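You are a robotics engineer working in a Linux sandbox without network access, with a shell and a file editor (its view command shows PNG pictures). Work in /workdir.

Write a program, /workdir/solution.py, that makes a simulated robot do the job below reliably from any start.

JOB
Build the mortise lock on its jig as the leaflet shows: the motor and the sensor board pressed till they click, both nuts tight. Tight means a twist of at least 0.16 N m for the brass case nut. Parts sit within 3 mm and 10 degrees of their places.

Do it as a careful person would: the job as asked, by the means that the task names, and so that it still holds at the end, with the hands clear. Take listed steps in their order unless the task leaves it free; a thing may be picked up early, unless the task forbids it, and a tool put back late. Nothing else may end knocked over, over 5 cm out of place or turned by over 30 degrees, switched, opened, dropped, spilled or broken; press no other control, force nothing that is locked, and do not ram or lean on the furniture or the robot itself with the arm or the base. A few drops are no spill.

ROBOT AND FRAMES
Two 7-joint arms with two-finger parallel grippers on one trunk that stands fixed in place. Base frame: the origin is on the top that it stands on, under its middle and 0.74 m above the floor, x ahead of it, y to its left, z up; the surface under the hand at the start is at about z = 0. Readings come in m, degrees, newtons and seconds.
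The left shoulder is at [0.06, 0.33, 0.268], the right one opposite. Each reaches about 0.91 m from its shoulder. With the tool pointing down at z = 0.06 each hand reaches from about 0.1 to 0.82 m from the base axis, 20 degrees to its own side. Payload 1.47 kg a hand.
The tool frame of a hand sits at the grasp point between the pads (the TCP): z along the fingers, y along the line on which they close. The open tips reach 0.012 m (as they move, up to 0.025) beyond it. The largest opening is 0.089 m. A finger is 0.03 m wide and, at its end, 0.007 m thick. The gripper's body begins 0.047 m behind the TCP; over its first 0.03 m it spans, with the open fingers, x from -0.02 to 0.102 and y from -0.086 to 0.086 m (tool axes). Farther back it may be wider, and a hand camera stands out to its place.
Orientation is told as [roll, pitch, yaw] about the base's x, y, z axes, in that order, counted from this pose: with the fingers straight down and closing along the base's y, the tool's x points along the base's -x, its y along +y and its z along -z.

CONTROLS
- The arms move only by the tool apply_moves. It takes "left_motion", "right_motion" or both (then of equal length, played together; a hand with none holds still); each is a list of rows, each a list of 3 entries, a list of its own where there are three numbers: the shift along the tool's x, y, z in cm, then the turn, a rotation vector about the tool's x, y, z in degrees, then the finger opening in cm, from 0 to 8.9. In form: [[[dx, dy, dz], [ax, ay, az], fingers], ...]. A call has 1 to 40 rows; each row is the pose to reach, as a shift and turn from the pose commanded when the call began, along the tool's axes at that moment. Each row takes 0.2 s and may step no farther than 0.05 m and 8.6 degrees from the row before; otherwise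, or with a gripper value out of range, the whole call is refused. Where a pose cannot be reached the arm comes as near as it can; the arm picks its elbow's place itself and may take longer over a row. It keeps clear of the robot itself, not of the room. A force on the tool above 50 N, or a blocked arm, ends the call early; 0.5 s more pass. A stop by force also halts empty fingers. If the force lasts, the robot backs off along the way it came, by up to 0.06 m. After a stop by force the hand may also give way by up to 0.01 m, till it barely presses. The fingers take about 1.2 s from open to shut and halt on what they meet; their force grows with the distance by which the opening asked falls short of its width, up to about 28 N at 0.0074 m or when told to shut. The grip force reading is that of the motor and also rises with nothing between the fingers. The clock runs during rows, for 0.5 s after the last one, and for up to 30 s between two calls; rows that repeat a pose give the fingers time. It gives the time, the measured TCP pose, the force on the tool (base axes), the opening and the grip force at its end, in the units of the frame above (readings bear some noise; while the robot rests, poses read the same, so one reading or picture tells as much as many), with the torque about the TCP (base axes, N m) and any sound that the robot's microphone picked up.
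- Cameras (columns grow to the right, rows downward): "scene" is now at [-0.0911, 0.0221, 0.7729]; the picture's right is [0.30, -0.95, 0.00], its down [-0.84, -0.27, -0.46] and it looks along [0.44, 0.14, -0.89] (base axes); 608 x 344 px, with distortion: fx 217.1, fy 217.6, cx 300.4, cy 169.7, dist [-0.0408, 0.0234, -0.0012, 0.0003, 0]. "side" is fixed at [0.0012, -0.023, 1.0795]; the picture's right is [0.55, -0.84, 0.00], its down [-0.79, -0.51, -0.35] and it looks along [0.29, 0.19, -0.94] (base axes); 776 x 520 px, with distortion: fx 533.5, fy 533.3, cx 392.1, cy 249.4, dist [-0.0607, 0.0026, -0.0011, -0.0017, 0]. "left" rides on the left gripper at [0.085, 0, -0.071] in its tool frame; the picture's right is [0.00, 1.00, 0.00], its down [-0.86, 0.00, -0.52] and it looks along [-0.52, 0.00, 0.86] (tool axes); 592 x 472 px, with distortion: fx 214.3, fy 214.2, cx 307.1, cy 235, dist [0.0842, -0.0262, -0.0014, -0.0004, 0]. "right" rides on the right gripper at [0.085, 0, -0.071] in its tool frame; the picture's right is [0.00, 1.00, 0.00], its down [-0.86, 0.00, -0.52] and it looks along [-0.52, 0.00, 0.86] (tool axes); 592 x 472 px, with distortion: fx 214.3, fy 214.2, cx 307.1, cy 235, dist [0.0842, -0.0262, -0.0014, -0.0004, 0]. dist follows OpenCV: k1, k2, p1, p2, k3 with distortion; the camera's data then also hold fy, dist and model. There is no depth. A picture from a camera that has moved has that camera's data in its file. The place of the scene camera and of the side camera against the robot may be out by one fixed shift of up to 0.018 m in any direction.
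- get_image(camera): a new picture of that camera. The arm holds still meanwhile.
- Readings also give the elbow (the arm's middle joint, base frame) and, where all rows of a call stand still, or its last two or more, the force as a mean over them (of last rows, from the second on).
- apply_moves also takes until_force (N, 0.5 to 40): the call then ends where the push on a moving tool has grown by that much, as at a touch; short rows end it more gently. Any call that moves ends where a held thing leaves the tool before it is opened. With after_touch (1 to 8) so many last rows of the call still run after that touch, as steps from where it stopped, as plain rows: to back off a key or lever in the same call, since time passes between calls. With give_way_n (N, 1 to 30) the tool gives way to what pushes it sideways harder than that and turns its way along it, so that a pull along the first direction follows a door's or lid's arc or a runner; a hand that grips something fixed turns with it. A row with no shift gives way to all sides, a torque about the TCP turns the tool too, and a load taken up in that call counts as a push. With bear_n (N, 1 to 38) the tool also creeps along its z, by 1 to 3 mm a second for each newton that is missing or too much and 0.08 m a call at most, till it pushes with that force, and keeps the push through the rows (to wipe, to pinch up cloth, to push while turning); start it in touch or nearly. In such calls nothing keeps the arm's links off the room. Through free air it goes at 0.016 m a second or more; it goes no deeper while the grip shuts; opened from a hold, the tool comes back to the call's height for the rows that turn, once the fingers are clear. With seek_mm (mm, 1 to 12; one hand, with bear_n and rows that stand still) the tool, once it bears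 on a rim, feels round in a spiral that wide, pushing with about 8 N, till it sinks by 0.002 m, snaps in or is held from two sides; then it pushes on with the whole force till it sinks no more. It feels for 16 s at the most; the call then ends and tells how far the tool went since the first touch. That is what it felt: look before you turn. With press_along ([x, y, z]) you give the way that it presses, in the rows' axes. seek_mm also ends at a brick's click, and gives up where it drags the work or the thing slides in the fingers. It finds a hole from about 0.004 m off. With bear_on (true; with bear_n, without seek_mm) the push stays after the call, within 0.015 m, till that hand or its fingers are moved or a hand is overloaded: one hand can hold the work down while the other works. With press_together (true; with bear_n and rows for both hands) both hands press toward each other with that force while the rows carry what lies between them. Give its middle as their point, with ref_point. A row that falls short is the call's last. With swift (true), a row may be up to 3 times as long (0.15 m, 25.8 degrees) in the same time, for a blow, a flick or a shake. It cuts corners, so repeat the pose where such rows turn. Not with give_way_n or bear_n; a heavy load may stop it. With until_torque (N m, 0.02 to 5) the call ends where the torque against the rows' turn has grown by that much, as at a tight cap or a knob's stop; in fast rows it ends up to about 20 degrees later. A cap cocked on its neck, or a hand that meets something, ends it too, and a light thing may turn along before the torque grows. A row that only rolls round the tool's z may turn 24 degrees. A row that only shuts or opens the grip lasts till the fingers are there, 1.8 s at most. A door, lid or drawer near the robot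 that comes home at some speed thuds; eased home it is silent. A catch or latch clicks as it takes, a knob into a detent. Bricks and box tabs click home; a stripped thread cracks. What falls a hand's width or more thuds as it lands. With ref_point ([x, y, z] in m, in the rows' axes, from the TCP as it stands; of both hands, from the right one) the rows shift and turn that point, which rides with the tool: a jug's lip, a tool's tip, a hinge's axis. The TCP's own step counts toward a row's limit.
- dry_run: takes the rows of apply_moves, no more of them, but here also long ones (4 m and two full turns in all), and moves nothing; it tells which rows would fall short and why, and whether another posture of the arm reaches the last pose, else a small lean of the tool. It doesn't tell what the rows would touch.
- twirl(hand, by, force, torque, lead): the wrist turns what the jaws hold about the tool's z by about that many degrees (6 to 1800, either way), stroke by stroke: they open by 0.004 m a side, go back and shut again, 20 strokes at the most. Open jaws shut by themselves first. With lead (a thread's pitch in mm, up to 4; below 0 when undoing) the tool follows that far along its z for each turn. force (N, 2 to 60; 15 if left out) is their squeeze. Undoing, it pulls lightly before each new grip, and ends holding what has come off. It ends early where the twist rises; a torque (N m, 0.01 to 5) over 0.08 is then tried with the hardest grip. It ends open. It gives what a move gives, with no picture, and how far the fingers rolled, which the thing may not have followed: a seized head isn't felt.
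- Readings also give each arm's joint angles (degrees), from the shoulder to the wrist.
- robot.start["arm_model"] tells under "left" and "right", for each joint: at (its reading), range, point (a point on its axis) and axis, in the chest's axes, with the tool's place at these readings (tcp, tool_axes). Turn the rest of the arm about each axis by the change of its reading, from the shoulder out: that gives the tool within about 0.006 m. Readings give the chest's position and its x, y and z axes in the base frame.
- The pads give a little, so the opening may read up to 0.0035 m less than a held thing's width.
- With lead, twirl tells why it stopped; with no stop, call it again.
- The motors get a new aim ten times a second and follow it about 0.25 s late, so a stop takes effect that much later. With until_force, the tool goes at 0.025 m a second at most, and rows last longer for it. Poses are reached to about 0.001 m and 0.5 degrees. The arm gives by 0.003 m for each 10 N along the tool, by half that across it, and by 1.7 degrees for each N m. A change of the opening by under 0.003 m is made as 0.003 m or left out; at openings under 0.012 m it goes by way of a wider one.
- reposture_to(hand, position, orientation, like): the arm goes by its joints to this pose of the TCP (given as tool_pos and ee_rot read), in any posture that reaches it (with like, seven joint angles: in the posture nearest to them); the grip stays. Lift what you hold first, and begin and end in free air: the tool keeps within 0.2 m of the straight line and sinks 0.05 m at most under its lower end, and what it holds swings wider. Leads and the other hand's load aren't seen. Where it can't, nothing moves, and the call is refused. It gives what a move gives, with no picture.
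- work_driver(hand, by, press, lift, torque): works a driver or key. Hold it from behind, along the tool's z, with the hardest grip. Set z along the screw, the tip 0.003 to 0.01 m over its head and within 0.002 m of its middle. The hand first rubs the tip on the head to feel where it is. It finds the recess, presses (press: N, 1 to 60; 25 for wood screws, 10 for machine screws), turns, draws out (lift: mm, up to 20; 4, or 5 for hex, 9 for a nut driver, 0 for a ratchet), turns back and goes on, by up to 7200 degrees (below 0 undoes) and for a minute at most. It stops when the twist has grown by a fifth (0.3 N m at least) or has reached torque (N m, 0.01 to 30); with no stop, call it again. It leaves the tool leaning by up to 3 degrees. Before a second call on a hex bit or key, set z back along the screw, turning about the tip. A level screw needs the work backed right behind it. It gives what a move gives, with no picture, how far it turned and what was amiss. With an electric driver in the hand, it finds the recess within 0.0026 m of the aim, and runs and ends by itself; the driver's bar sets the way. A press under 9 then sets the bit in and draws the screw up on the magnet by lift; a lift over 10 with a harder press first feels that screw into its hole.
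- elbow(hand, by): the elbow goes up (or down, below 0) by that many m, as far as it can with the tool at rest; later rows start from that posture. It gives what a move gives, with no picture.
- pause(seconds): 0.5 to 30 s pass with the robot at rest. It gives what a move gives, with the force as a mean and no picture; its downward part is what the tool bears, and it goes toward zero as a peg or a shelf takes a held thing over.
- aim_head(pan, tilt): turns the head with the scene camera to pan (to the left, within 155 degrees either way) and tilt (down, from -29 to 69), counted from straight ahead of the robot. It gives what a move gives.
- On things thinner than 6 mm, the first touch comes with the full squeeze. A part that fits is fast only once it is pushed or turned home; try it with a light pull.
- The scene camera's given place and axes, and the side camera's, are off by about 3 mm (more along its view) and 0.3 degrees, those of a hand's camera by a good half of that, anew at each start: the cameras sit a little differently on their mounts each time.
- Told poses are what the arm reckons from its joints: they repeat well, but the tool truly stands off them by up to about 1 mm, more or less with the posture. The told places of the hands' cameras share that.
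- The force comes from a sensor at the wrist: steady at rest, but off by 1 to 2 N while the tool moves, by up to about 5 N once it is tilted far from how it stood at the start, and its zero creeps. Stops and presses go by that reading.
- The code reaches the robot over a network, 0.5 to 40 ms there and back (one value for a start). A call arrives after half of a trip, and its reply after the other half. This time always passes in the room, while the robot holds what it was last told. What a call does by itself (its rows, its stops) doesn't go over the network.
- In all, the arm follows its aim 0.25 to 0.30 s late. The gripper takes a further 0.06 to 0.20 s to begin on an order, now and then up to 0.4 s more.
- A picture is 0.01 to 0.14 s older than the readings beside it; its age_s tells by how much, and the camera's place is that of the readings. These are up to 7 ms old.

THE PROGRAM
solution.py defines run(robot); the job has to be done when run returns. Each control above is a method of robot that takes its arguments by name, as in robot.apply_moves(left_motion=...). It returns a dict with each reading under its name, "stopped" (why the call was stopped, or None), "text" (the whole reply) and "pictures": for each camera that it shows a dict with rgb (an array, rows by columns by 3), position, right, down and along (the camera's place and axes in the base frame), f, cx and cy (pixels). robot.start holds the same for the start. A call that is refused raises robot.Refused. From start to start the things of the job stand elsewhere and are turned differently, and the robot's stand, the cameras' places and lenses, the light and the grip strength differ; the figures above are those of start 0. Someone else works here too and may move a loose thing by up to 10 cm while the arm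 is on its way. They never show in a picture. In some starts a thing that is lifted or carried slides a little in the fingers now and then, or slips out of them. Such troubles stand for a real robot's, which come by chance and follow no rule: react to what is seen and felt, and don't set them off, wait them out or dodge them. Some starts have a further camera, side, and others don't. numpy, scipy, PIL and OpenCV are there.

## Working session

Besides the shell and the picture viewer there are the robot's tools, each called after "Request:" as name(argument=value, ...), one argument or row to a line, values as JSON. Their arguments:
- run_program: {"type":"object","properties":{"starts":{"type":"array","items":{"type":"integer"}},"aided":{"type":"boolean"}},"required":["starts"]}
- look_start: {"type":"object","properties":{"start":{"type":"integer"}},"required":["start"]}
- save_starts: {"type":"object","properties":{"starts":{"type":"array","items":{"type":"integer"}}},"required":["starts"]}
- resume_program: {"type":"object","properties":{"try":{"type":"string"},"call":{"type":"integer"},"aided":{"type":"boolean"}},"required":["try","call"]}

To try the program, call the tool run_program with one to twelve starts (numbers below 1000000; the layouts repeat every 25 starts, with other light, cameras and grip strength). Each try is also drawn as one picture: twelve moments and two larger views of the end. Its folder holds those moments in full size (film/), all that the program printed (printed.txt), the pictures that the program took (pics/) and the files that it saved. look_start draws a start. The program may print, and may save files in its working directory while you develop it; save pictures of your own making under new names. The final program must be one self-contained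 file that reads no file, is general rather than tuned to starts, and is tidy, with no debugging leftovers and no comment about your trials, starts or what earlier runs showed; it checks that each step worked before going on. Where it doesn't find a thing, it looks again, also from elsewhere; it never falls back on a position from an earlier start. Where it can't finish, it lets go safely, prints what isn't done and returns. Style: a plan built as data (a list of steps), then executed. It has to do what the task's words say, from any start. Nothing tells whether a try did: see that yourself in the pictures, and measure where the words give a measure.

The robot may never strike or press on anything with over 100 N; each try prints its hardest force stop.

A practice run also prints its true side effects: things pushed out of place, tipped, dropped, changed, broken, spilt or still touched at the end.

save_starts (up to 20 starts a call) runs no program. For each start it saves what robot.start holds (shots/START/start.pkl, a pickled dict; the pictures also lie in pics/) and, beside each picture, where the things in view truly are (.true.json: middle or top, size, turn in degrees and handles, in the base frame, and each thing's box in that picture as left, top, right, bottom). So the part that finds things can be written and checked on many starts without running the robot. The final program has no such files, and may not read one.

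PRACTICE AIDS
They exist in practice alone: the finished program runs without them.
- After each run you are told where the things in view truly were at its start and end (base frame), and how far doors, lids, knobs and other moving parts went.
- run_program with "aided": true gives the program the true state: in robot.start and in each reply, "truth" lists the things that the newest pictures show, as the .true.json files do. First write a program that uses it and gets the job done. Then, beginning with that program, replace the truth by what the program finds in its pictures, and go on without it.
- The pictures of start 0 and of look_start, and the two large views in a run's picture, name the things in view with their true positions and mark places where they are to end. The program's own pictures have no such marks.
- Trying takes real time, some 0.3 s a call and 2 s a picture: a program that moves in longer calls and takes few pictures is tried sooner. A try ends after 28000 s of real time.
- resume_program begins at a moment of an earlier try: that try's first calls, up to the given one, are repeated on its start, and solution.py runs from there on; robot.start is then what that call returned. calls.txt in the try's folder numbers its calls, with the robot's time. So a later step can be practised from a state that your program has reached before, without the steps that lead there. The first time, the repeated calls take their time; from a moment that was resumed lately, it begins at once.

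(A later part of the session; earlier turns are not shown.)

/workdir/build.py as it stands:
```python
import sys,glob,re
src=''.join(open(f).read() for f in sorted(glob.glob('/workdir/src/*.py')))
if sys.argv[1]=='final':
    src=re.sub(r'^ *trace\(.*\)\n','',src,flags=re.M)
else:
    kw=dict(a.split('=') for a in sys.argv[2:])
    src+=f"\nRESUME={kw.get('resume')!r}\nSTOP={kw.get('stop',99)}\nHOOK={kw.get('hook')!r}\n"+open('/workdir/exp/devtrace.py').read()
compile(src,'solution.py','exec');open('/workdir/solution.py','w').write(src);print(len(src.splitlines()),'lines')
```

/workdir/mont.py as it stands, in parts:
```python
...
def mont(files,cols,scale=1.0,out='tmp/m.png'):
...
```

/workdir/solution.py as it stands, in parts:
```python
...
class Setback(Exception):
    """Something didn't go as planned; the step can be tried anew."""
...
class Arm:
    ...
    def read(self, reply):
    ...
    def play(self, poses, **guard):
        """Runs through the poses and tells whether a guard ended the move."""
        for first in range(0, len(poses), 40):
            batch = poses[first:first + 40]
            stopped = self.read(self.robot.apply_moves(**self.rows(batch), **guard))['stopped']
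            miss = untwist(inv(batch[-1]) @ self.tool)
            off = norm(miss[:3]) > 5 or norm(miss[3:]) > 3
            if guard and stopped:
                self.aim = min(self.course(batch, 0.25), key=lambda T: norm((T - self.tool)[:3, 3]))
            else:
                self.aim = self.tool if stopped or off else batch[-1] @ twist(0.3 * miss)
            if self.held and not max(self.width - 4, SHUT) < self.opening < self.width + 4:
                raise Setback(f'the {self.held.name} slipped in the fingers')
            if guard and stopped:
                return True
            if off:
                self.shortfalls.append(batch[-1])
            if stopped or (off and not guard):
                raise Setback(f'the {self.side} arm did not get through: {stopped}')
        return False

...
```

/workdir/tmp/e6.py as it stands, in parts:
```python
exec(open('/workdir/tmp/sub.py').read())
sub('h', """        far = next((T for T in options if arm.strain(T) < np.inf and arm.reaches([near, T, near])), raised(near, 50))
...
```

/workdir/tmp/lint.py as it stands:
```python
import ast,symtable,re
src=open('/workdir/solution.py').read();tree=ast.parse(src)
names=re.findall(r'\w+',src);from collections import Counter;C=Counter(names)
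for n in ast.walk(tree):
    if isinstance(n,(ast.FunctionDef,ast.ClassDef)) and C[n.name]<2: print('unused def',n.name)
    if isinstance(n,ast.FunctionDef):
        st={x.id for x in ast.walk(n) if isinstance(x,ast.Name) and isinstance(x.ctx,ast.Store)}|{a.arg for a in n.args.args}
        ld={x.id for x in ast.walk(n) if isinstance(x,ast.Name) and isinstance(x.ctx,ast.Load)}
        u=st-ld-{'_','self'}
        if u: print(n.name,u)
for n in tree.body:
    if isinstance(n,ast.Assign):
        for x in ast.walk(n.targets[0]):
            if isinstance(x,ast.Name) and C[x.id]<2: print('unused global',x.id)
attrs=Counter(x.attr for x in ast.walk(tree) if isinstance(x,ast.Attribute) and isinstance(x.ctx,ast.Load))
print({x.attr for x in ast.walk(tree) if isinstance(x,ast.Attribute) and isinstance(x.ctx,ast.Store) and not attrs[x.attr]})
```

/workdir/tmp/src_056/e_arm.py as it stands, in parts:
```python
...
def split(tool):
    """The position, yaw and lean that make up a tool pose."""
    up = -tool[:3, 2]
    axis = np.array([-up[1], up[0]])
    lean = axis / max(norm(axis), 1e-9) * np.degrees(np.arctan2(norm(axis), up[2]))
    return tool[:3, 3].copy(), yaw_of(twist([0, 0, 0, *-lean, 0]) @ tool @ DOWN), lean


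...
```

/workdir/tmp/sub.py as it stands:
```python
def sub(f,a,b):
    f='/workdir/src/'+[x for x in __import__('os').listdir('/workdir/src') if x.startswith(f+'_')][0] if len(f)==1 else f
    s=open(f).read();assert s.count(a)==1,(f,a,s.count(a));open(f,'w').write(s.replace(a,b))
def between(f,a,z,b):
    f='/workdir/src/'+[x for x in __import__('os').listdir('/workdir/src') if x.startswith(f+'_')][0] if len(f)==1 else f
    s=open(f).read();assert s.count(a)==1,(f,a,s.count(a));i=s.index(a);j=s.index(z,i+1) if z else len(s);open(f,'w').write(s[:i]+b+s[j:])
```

View /workdir/runs/056_start102/film.png

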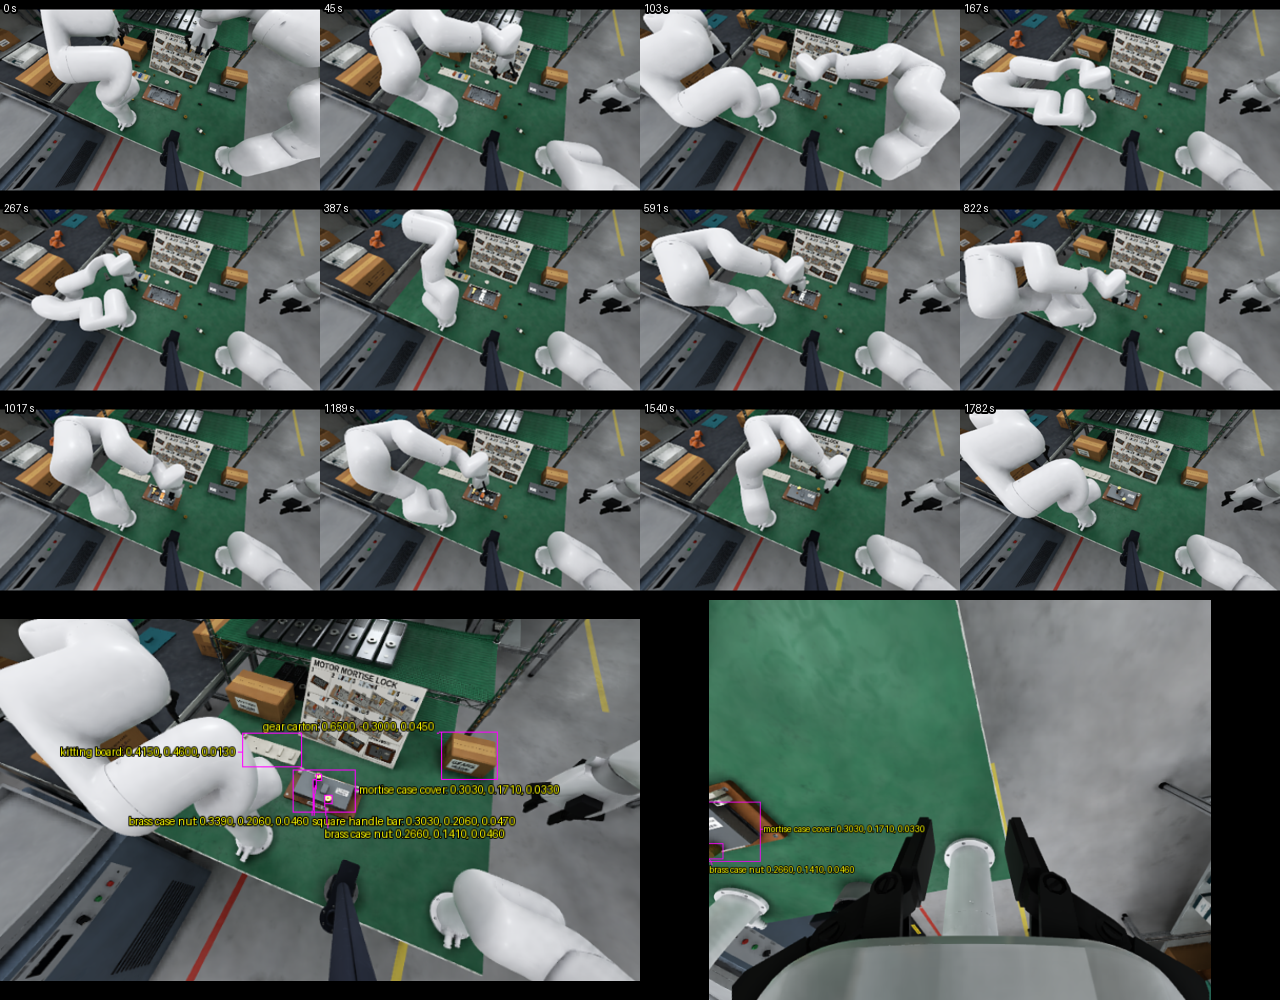

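Request:
run_program(
  starts=[100,107,109,112,113,114],
  aided=false,
)

```text
start 100: the program ran to its end; ended at 1211 s after 785 calls; force stops 0; side effects: none; picture: runs/057_start100/film.png
truly, at the start (base frame, m): brass latch bolt middle [0.507, 0.427, 0.009], turned -37.0 degrees; red bolt spring middle [0.443, 0.237, 0.006], turned -137.0 degrees; bronze follower middle [0.248, 0.515, 0.01], turned -23.0 degrees; steel dead bolt middle [0.369, 0.696, 0.009], turned 105.0 degrees; brass tumbler plate middle [0.402, 0.358, 0.018], turned -80.0 degrees; blue tumbler plate middle [0.393, 0.41, 0.018], turned -80.0 degrees; copper tumbler plate middle [0.384, 0.461, 0.018], turned -80.0 degrees; large white gear middle [0.228, -0.042, 0.008], turned -8.0 degrees; small black gear middle [0.427, -0.151, 0.008], turned 179.0 degrees; yellow spacer sleeve middle [0.384, 0.642, 0.01], turned 157.0 degrees; yellow spacer sleeve middle [0.249, 0.409, 0.01], turned -5.0 degrees; mortise case cover middle [0.427, 0.021, 0.014], turned -97.0 degrees; square handle bar middle [0.379, 0.586, 0.04], turned -80.0 degrees; brass case nut middle [0.475, -0.119, 0.009], turned 1.0 degrees; brass case nut middle [0.36, -0.202, 0.009], turned -80.0 degrees; worm drive motor middle [0.147, -0.217, 0.008], turned -175.0 degrees
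truly, at the end (base frame, m): brass latch bolt middle [0.321, 0.24, 0.024], turned -90.0 degrees; red bolt spring middle [0.276, 0.239, 0.021], turned -90.0 degrees; bronze follower middle [0.304, 0.219, 0.025], turned -89.0 degrees; steel dead bolt middle [0.309, 0.166, 0.024], turned -90.0 degrees; brass tumbler plate middle [0.299, 0.168, 0.021], turned -91.0 degrees; blue tumbler plate middle [0.299, 0.168, 0.025], turned -91.0 degrees; copper tumbler plate middle [0.3, 0.168, 0.029], turned -90.0 degrees; large white gear middle [0.294, 0.124, 0.023], turned 37.0 degrees; small black gear middle [0.318, 0.108, 0.023], turned 135.0 degrees; yellow spacer sleeve middle [0.266, 0.141, 0.025], turned 112.0 degrees; yellow spacer sleeve middle [0.339, 0.206, 0.025], turned -177.0 degrees; mortise case cover middle [0.304, 0.17, 0.033], turned -90.0 degrees; square handle bar middle [0.304, 0.206, 0.047], turned -90.0 degrees; brass case nut middle [0.266, 0.141, 0.046], turned -63.0 degrees; brass case nut middle [0.339, 0.206, 0.046], turned -132.0 degrees; worm drive motor middle [0.297, 0.091, 0.023], turned -90.0 degrees
The spring is fitted, at attempt 1.
The latch bolt is fitted, at attempt 1.
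The dead bolt is fitted, at attempt 1.
The follower is fitted, at attempt 1.
The brass tumbler is fitted, at attempt 1.
The blue tumbler is fitted, at attempt 1.
The copper tumbler is fitted, at attempt 1.
The sensor board is fitted, at attempt 1.
The motor is fitted, at attempt 2.
The black gear is fitted, at attempt 1.
The white gear is fitted, at attempt 1.
Setback: the sleeve is not rightly between the fingers.
The sleeve is fitted, at attempt 2.
The sleeve is fitted, at attempt 1.
The cover is fitted, at attempt 1.
The nut is fitted, at attempt 1.
The nut is fitted, at attempt 1.
The bar is fitted, at attempt 1.

start 107: the program ran to its end; ended at 1277 s after 861 calls; force stops 0; side effects: none; picture: runs/057_start107/film.png
truly, at the start (base frame, m): brass latch bolt middle [0.175, 0.237, 0.009], turned -114.0 degrees; red bolt spring middle [0.152, 0.329, 0.006], turned -179.0 degrees; bronze follower middle [0.284, 0.309, 0.01], turned 57.0 degrees; steel dead bolt middle [0.411, 0.649, 0.009], turned -62.0 degrees; brass tumbler plate middle [0.397, 0.354, 0.018], turned -87.0 degrees; blue tumbler plate middle [0.394, 0.406, 0.018], turned -87.0 degrees; copper tumbler plate middle [0.392, 0.458, 0.018], turned -87.0 degrees; large white gear middle [0.369, -0.027, 0.008], turned -2.0 degrees; small black gear middle [0.299, -0.084, 0.008], turned -58.0 degrees; yellow spacer sleeve middle [0.232, 0.539, 0.01], turned 73.0 degrees; yellow spacer sleeve middle [0.483, 0.45, 0.01], turned 103.0 degrees; mortise case cover middle [0.362, -0.294, 0.014], turned -112.0 degrees; square handle bar middle [0.404, 0.582, 0.04], turned -87.0 degrees; brass case nut middle [0.385, -0.08, 0.009], turned -72.0 degrees; brass case nut middle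 [0.146, 0.124, 0.009], turned -54.0 degrees; worm drive motor middle [0.435, -0.036, 0.008], turned -84.0 degrees
truly, at the end (base frame, m): brass latch bolt middle [0.322, 0.24, 0.024], turned -90.0 degrees; red bolt spring middle [0.276, 0.24, 0.021], turned -90.0 degrees; bronze follower middle [0.302, 0.219, 0.025], turned -90.0 degrees; steel dead bolt middle [0.308, 0.166, 0.024], turned -90.0 degrees; brass tumbler plate middle [0.3, 0.168, 0.021], turned -91.0 degrees; blue tumbler plate middle [0.3, 0.168, 0.025], turned -90.0 degrees; copper tumbler plate middle [0.3, 0.168, 0.029], turned -90.0 degrees; large white gear middle [0.293, 0.124, 0.023], turned 28.0 degrees; small black gear middle [0.318, 0.108, 0.023], turned -102.0 degrees; yellow spacer sleeve middle [0.34, 0.206, 0.025], turned 103.0 degrees; mortise case cover middle [0.304, 0.17, 0.033], turned -90.0 degrees; square handle bar middle [0.302, 0.206, 0.047], turned -89.0 degrees; brass case nut middle [0.266, 0.141, 0.046], turned -144.0 degrees; brass case nut middle [0.339, 0.206, 0.046], turned -109.0 degrees; worm drive motor middle [0.297, 0.091, 0.023], turned -90.0 degrees; bolt sensor board middle [0.344, 0.124, 0.023], turned -91.0 degrees
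Setback: the left arm did not get through: None.
The spring is fitted, at attempt 2.
The latch bolt is fitted, at attempt 2.
The dead bolt is fitted, at attempt 1.
The follower is not seen in its seat.
The follower is fitted, at attempt 2.
The brass tumbler is fitted, at attempt 1.
The blue tumbler is fitted, at attempt 1.
The copper tumbler is fitted, at attempt 1.
The sensor board is fitted, at attempt 2.
The motor is fitted, at attempt 1.
The black gear is fitted, at attempt 1.
The white gear is fitted, at attempt 1.
The sleeve is fitted, at attempt 1.
The sleeve is fitted, at attempt 1.
The cover is fitted, at attempt 1.
The nut is fitted, at attempt 1.
The nut is fitted, at attempt 1.
The bar is fitted, at attempt 1.

start 109: the program ran to its end; ended at 1262 s after 805 calls; force stops 0; side effects: none; picture: runs/057_start109/film.png
truly, at the start (base frame, m): brass latch bolt middle [0.244, 0.619, 0.009], turned 88.0 degrees; red bolt spring middle [0.612, 0.433, 0.006], turned 12.0 degrees; bronze follower middle [0.267, 0.379, 0.01], turned 102.0 degrees; steel dead bolt middle [0.233, 0.498, 0.009], turned -3.0 degrees; brass tumbler plate middle [0.415, 0.352, 0.018], turned -90.0 degrees; blue tumbler plate middle [0.415, 0.404, 0.018], turned -90.0 degrees; copper tumbler plate middle [0.415, 0.456, 0.018], turned -90.0 degrees; large white gear middle [0.44, 0.112, 0.008], turned 2.0 degrees; small black gear middle [0.161, 0.01, 0.008], turned -149.0 degrees; yellow spacer sleeve middle [0.492, 0.48, 0.01], turned -17.0 degrees; yellow spacer sleeve middle [0.342, 0.451, 0.01], turned -105.0 degrees; mortise case cover middle [0.556, -0.147, 0.014], turned 3.0 degrees; square handle bar middle [0.433, 0.58, 0.04], turned -90.0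 degrees; brass case nut middle [0.365, 0.014, 0.009], turned 163.0 degrees; brass case nut middle [0.142, 0.075, 0.009], turned 98.0 degrees; worm drive motor middle [0.276, 0.018, 0.008], turned -65.0 degrees
truly, at the end (base frame, m): 
The spring is fitted, at attempt 3.
The latch bolt is fitted, at attempt 1.
The dead bolt is fitted, at attempt 1.
The follower is fitted, at attempt 1.
The brass tumbler is fitted, at attempt 1.
The blue tumbler is fitted, at attempt 1.
The copper tumbler is fitted, at attempt 1.
The sensor board is fitted, at attempt 1.
The motor is fitted, at attempt 2.
The black gear is fitted, at attempt 1.
The white gear is fitted, at attempt 1.
The sleeve is fitted, at attempt 1.
The sleeve is fitted, at attempt 1.
The cover has slid in the fingers.
The cover is fitted, at attempt 1.
The nut is fitted, at attempt 1.
The nut is fitted, at attempt 1.
The bar is fitted, at attempt 1.

start 112: the program ran to its end; ended at 1250 s after 843 calls; force stops 0; side effects: none; picture: runs/057_start112/film.png
truly, at the start (base frame, m): brass latch bolt middle [0.411, 0.057, 0.009], turned 97.0 degrees; red bolt spring middle [0.502, 0.541, 0.006], turned -3.0 degrees; bronze follower middle [0.332, 0.468, 0.01], turned 158.0 degrees; steel dead bolt middle [0.298, 0.578, 0.009], turned 43.0 degrees; brass tumbler plate middle [0.419, 0.332, 0.018], turned -89.0 degrees; blue tumbler plate middle [0.418, 0.384, 0.018], turned -89.0 degrees; copper tumbler plate middle [0.417, 0.436, 0.018], turned -89.0 degrees; large white gear middle [0.433, -0.042, 0.008], turned -141.0 degrees; small black gear middle [0.183, -0.109, 0.008], turned 139.0 degrees; yellow spacer sleeve middle [0.24, 0.364, 0.01], turned -113.0 degrees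; yellow spacer sleeve middle [0.159, 0.402, 0.01], turned 50.0 degrees; mortise case cover middle [0.485, -0.226, 0.014], turned 111.0 degrees; square handle bar middle [0.432, 0.561, 0.04], turned -89.0 degrees; brass case nut middle [0.253, -0.027, 0.009], turned 123.0 degrees; brass case nut middle [0.097, -0.124, 0.009], turned -108.0 degrees; worm drive motor middle [0.197, -0.195, 0.008], turned -130.0 degrees
truly, at the end (base frame, m): brass latch bolt middle [0.321, 0.239, 0.024], turned -90.0 degrees; red bolt spring middle [0.276, 0.24, 0.021], turned 90.0 degrees; bronze follower middle [0.303, 0.22, 0.025], turned -90.0 degrees; steel dead bolt middle [0.309, 0.165, 0.024], turned -90.0 degrees; brass tumbler plate middle [0.299, 0.168, 0.021], turned -90.0 degrees; blue tumbler plate middle [0.3, 0.168, 0.025], turned -90.0 degrees; copper tumbler plate middle [0.3, 0.168, 0.029], turned -90.0 degrees; small black gear middle [0.318, 0.108, 0.023], turned 101.0 degrees; yellow spacer sleeve middle [0.339, 0.206, 0.025], turned 81.0 degrees; yellow spacer sleeve middle [0.265, 0.141, 0.025], turned 109.0 degrees; mortise case cover middle [0.304, 0.169, 0.033], turned -90.0 degrees; square handle bar middle [0.303, 0.206, 0.047], turned -89.0 degrees; brass case nut middle [0.339, 0.206, 0.046], turned 69.0 degrees; brass case nut middle [0.266, 0.141, 0.046], turned -176.0 degrees; worm drive motor middle [0.297, 0.091, 0.023], turned -90.0 degrees; bolt sensor board middle [0.344, 0.124, 0.023], turned -90.0 degrees
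Setback: the spring slipped in the fingers.
The spring is fitted, at attempt 3.
The latch bolt is fitted, at attempt 1.
The dead bolt is fitted, at attempt 1.
The follower is fitted, at attempt 1.
The brass tumbler is fitted, at attempt 1.
The blue tumbler is fitted, at attempt 1.
The copper tumbler is fitted, at attempt 1.
The sensor board is fitted, at attempt 1.
The motor is fitted, at attempt 1.
The black gear is fitted, at attempt 1.
The white gear is fitted, at attempt 1.
The sleeve is fitted, at attempt 1.
Setback: the sleeve slipped in the fingers.
The sleeve is fitted, at attempt 3.
The cover is fitted, at attempt 1.
The nut is fitted, at attempt 1.
The nut is fitted, at attempt 1.
The bar is fitted, at attempt 1.

start 113: the program ran to its end; ended at 1226 s after 812 calls; force stops 0; side effects: none; picture: runs/057_start113/film.png
truly, at the start (base frame, m): brass latch bolt middle [0.21, 0.343, 0.009], turned -17.0 degrees; red bolt spring middle [0.286, 0.37, 0.006], turned -174.0 degrees; bronze follower middle [0.205, 0.255, 0.01], turned -7.0 degrees; steel dead bolt middle [0.235, 0.501, 0.009], turned -116.0 degrees; brass tumbler plate middle [0.418, 0.335, 0.018], turned -81.0 degrees; blue tumbler plate middle [0.41, 0.386, 0.018], turned -81.0 degrees; copper tumbler plate middle [0.402, 0.437, 0.018], turned -81.0 degrees; large white gear middle [0.415, 0.115, 0.008], turned -171.0 degrees; small black gear middle [0.141, 0.114, 0.008], turned -69.0 degrees; yellow spacer sleeve middle [0.425, 0.483, 0.018], turned 11.0 degrees; yellow spacer sleeve middle [0.492, 0.633, 0.01], turned -92.0 degrees; mortise case cover middle [0.443, -0.164, 0.014], turned 27.0 degrees; square handle bar middle [0.401, 0.562, 0.04],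 turned -81.0 degrees; brass case nut middle [0.295, -0.032, 0.009], turned -68.0 degrees; brass case nut middle [0.216, 0.169, 0.009], turned -35.0 degrees; worm drive motor middle [0.202, -0.085, 0.008], turned 136.0 degrees
truly, at the end (base frame, m): brass latch bolt middle [0.322, 0.24, 0.024], turned -90.0 degrees; red bolt spring middle [0.276, 0.239, 0.021], turned 90.0 degrees; bronze follower middle [0.303, 0.22, 0.025], turned -90.0 degrees; steel dead bolt middle [0.309, 0.166, 0.024], turned -90.0 degrees; brass tumbler plate middle [0.299, 0.168, 0.021], turned -89.0 degrees; blue tumbler plate middle [0.3, 0.168, 0.025], turned -89.0 degrees; copper tumbler plate middle [0.299, 0.168, 0.029], turned -89.0 degrees; large white gear middle [0.293, 0.124, 0.023], turned -156.0 degrees; small black gear middle [0.318, 0.108, 0.023], turned -99.0 degrees; yellow spacer sleeve middle [0.266, 0.141, 0.025], turned -25.0 degrees; yellow spacer sleeve middle [0.34, 0.206, 0.025], turned -153.0 degrees; mortise case cover middle [0.304, 0.171, 0.033], turned -90.0 degrees; square handle bar middle [0.303, 0.207, 0.047], turned -90.0 degrees; brass case nut middle [0.339, 0.206, 0.046], turned -116.0 degrees; brass case nut middle [0.266, 0.141, 0.046], turned 166.0 degrees; worm drive motor middle [0.297, 0.091, 0.023], turned -90.0 degrees
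The spring is fitted, at attempt 1.
Setback: the latch bolt is not rightly between the fingers.
The latch bolt is fitted, at attempt 2.
The dead bolt is fitted, at attempt 1.
The follower is fitted, at attempt 1.
The brass tumbler is fitted, at attempt 1.
The blue tumbler is fitted, at attempt 1.
The copper tumbler is fitted, at attempt 1.
The sensor board is fitted, at attempt 1.
The motor is fitted, at attempt 1.
The black gear is fitted, at attempt 1.
The white gear is fitted, at attempt 1.
The sleeve is fitted, at attempt 1.
The sleeve is fitted, at attempt 1.
The cover is fitted, at attempt 1.
The nut is fitted, at attempt 1.
The nut is fitted, at attempt 1.
The bar is fitted, at attempt 1.

start 114: the program ran to its end; ended at 1281 s after 832 calls; force stops 0; side effects: none; picture: runs/057_start114/film.png
truly, at the start (base frame, m): brass latch bolt middle [0.442, 0.217, 0.009], turned -98.0 degrees; red bolt spring middle [0.288, 0.691, 0.006], turned -122.0 degrees; bronze follower middle [0.177, 0.464, 0.01], turned 152.0 degrees; steel dead bolt middle [0.235, 0.553, 0.009], turned 157.0 degrees; brass tumbler plate middle [0.383, 0.338, 0.018], turned -89.0 degrees; blue tumbler plate middle [0.382, 0.39, 0.018], turned -89.0 degrees; copper tumbler plate middle [0.381, 0.442, 0.018], turned -89.0 degrees; large white gear middle [0.181, -0.066, 0.008], turned -107.0 degrees; small black gear middle [0.341, -0.018, 0.008], turned -135.0 degrees; yellow spacer sleeve middle [0.357, 0.676, 0.01], turned -160.0 degrees; yellow spacer sleeve middle [0.553, 0.435, 0.01], turned -2.0 degrees; mortise case cover middle [0.477, -0.185, 0.014], turned -99.0 degrees; square handle bar middle [0.397, 0.566, 0.04], turned -89.0 degrees;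 brass case nut middle [0.19, 0.232, 0.009], turned -172.0 degrees; brass case nut middle [0.332, -0.069, 0.009], turned 154.0 degrees; worm drive motor middle [0.298, -0.207, 0.008], turned -78.0 degrees
truly, at the end (base frame, m): brass latch bolt middle [0.322, 0.24, 0.024], turned -90.0 degrees; bronze follower middle [0.303, 0.22, 0.025], turned -90.0 degrees; steel dead bolt middle [0.308, 0.166, 0.024], turned -90.0 degrees; brass tumbler plate middle [0.3, 0.168, 0.021], turned -91.0 degrees; blue tumbler plate middle [0.299, 0.169, 0.025], turned -91.0 degrees; copper tumbler plate middle [0.299, 0.168, 0.029], turned -90.0 degrees; large white gear middle [0.293, 0.124, 0.023], turned -46.0 degrees; small black gear middle [0.318, 0.108, 0.023], turned 165.0 degrees; yellow spacer sleeve middle [0.339, 0.206, 0.025], turned 155.0 degrees; yellow spacer sleeve middle [0.266, 0.14, 0.025], turned -32.0 degrees; mortise case cover middle [0.304, 0.17, 0.033], turned -90.0 degrees; square handle bar middle [0.303, 0.207, 0.047], turned 180.0 degrees; brass case nut middle [0.339, 0.206, 0.046], turned 146.0 degrees; brass case nut middle [0.266, 0.141, 0.046], turned 87.0 degrees; worm drive motor middle [0.297, 0.091, 0.023], turned -90.0 degrees; bolt sensor board middle [0.344, 0.124, 0.023], turned -91.0 degrees
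The spring is fitted, at attempt 1.
The latch bolt is fitted, at attempt 1.
The dead bolt is fitted, at attempt 1.
Setback: the follower does not go into its seat.
The follower is fitted, at attempt 2.
Setback: the brass tumbler slipped in the fingers.
The brass tumbler is fitted, at attempt 2.
The blue tumbler is fitted, at attempt 1.
The copper tumbler is fitted, at attempt 1.
The sensor board is fitted, at attempt 1.
The motor is fitted, at attempt 1.
The black gear is fitted, at attempt 1.
The white gear is fitted, at attempt 1.
The sleeve is fitted, at attempt 1.
The sleeve is fitted, at attempt 1.
The cover is fitted, at attempt 1.
The nut is fitted, at attempt 2.
The nut is fitted, at attempt 1.
The bar is fitted, at attempt 1.
```

```bash
cd /workdir && ls runs/057_start109/pics/*.png runs/057_start109/pics/*.jpg 2>/dev/null | sort -V | tail -22 | xargs -n1 basename | tr '\n' ' '; ls runs/057_start109/film; cat mont.py | head -20
```

```text
731_left.png 738_left.png 741_left.png 746_left.png 753_left.png 756_left.png 770_left.png 773_left.png 780_left.png 783_left.png 788_left.png 795_left.png 798_left.png 812_left.png 815_left.png 822_left.png 825_left.png 829_left.png 836_left.png 839_left.png 848_left.png 851_left.png 00_0s.png
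01_44s.png
02_77s.png
03_142s.png
04_193s.png
05_300s.png
06_374s.png
07_517s.png
08_648s.png
09_926s.png
10_1120s.png
11_1262s.png
import sys,cv2,numpy as np
def mont(files,cols,scale=1.0,out='tmp/m.png'):
    ims=[cv2.imread(f) if isinstance(f,str) else f for f in files]
    ims=[i for i in ims if i is not None]
    ims=[cv2.resize(i,None,fx=scale,fy=scale,interpolation=cv2.INTER_CUBIC if scale>1 else cv2.INTER_AREA) for i in ims]
    h=max(i.shape[0] for i in ims);w=max(i.shape[1] for i in ims)
    rows=(len(ims)+cols-1)//cols
    M=np.zeros((rows*h,cols*w,3),np.uint8)
    for k,i in enumerate(ims):
        M[k//cols*h:k//cols*h+i.shape[0],k%cols*w:k%cols*w+i.shape[1]]=i
    cv2.imwrite(out,M)
if __name__=='__main__':
    mont(sys.argv[4:],int(sys.argv[2]),float(sys.argv[3]),sys.argv[1])
```

View /workdir/runs/057_start109/film.png

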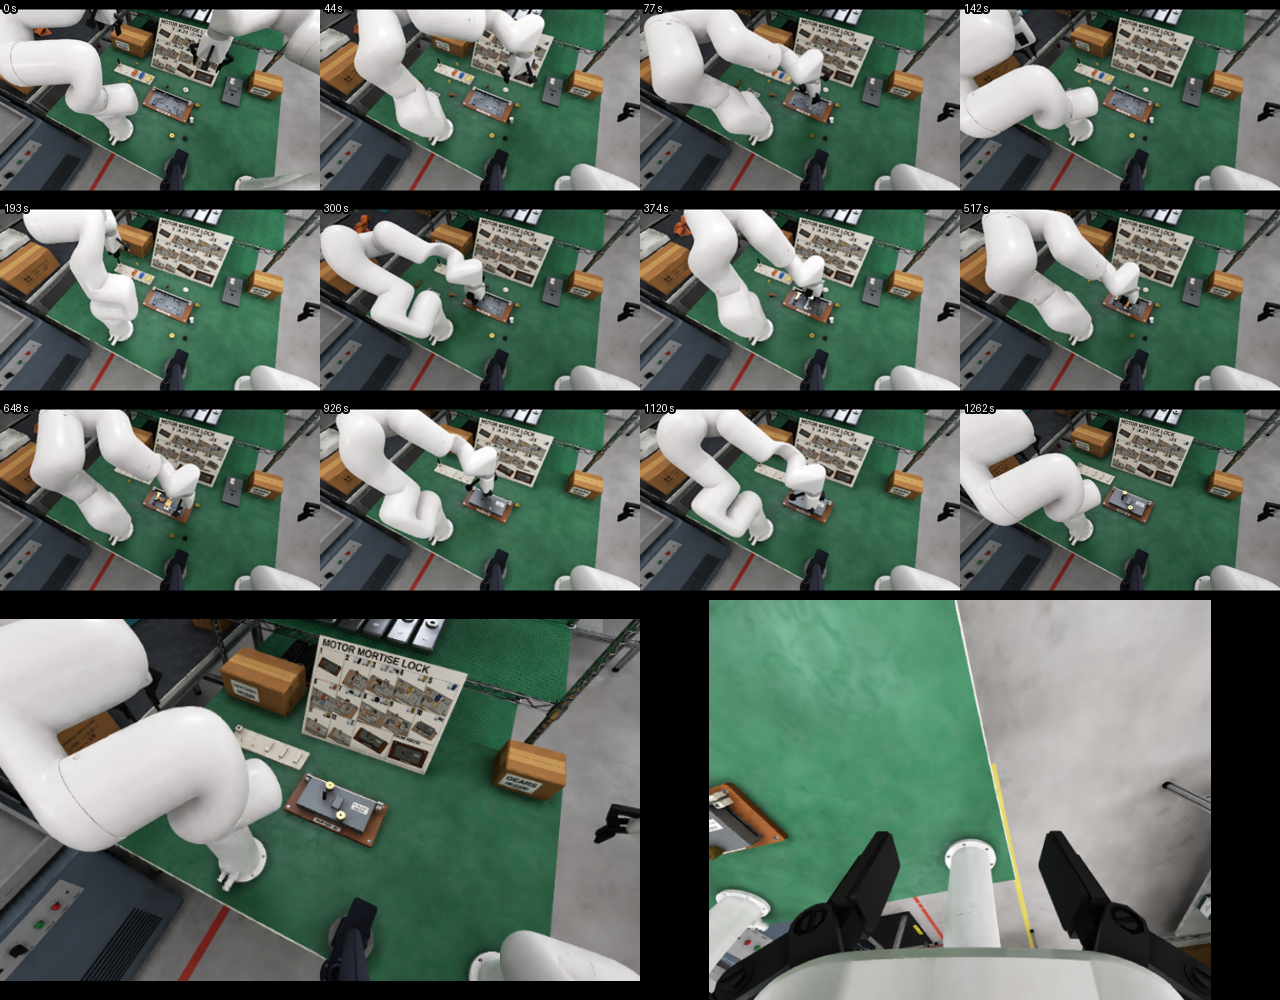

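```bash
cd /workdir && grep -n -E "twirl" runs/057_start109/calls.txt | head -3; ls runs/057_start109/pics/*.png | sort -V | xargs -n1 basename | awk -F_ '$1>640 && $1<735' | tr '\n' ' '; python - <<'EOF'
import glob, cv2, os
from mont import mont
fs = sorted(glob.glob('runs/057_start109/pics/*.png'), key=lambda f: int(os.path.basename(f).split('_')[0]))
sel = [f for f in fs if 670 < int(os.path.basename(f).split('_')[0]) < 725][:7] + fs[-1:]
ims = []
for f in sel:
    im = cv2.imread(f)[60:400, 100:500].copy(); cv2.putText(im, os.path.basename(f), (5, 15), 0, 0.5, (0, 255, 255)); ims.append(im)
mont(ims, 4, 1.0, 'tmp/m109.png')
EOF
```

```text
713:713 925.5 s twirl
715:715 992.2 s twirl
717:717 1029.7 s twirl
642_left.png 650_left.png 653_left.png 661_left.png 664_left.png 668_left.png 674_left.png 677_left.png 689_left.png 692_left.png 702_left.png 705_left.png 709_left.png 716_left.png 719_left.png 728_left.png 731_left.png 
```

View /workdir/tmp/m109.png

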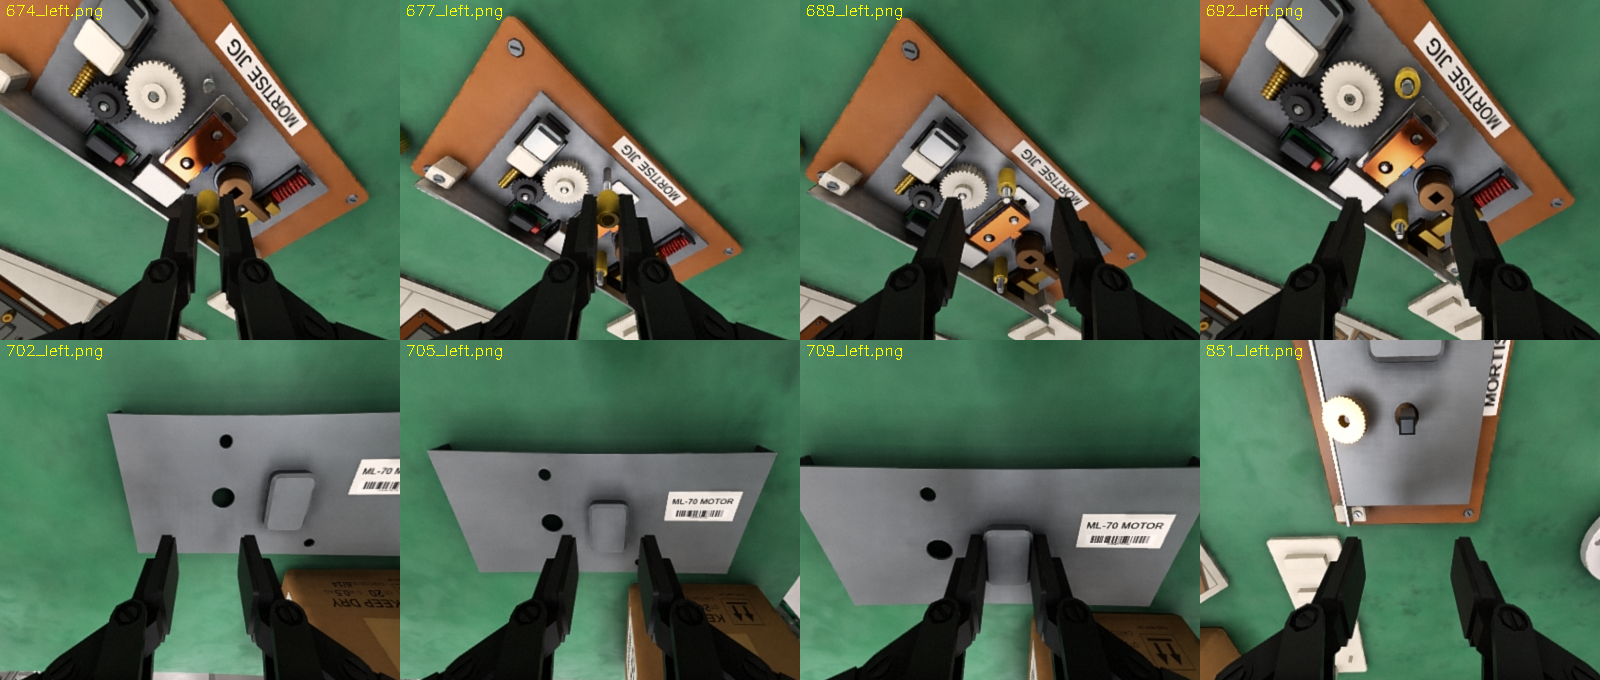

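```bash
cd /workdir && cat > tmp/e7.py <<'EOF'
exec(open('/workdir/tmp/sub.py').read())
sub('e', """raise Setback(f'the {self.side} arm did not get through: {stopped}')""", """raise Setback(f'the {self.side} arm did not get through: {stopped or "it fell short"}')""")
EOF
python tmp/e7.py && python build.py final && python tmp/lint.py; diff tmp/final_056.py solution.py; cp solution.py tmp/final_058.py; grep -n -i -E "open\(|pickle|truth|trace\(|/workdir|start [0-9]|earlier|trial" solution.py; awk 'length>120' solution.py | wc -l
```

```text
2085 lines
_candidates {'row'}
set()
1127c1127
<                 raise Setback(f'the {self.side} arm did not get through: {stopped}')
---
>                 raise Setback(f'the {self.side} arm did not get through: {stopped or "it fell short"}')
0
```

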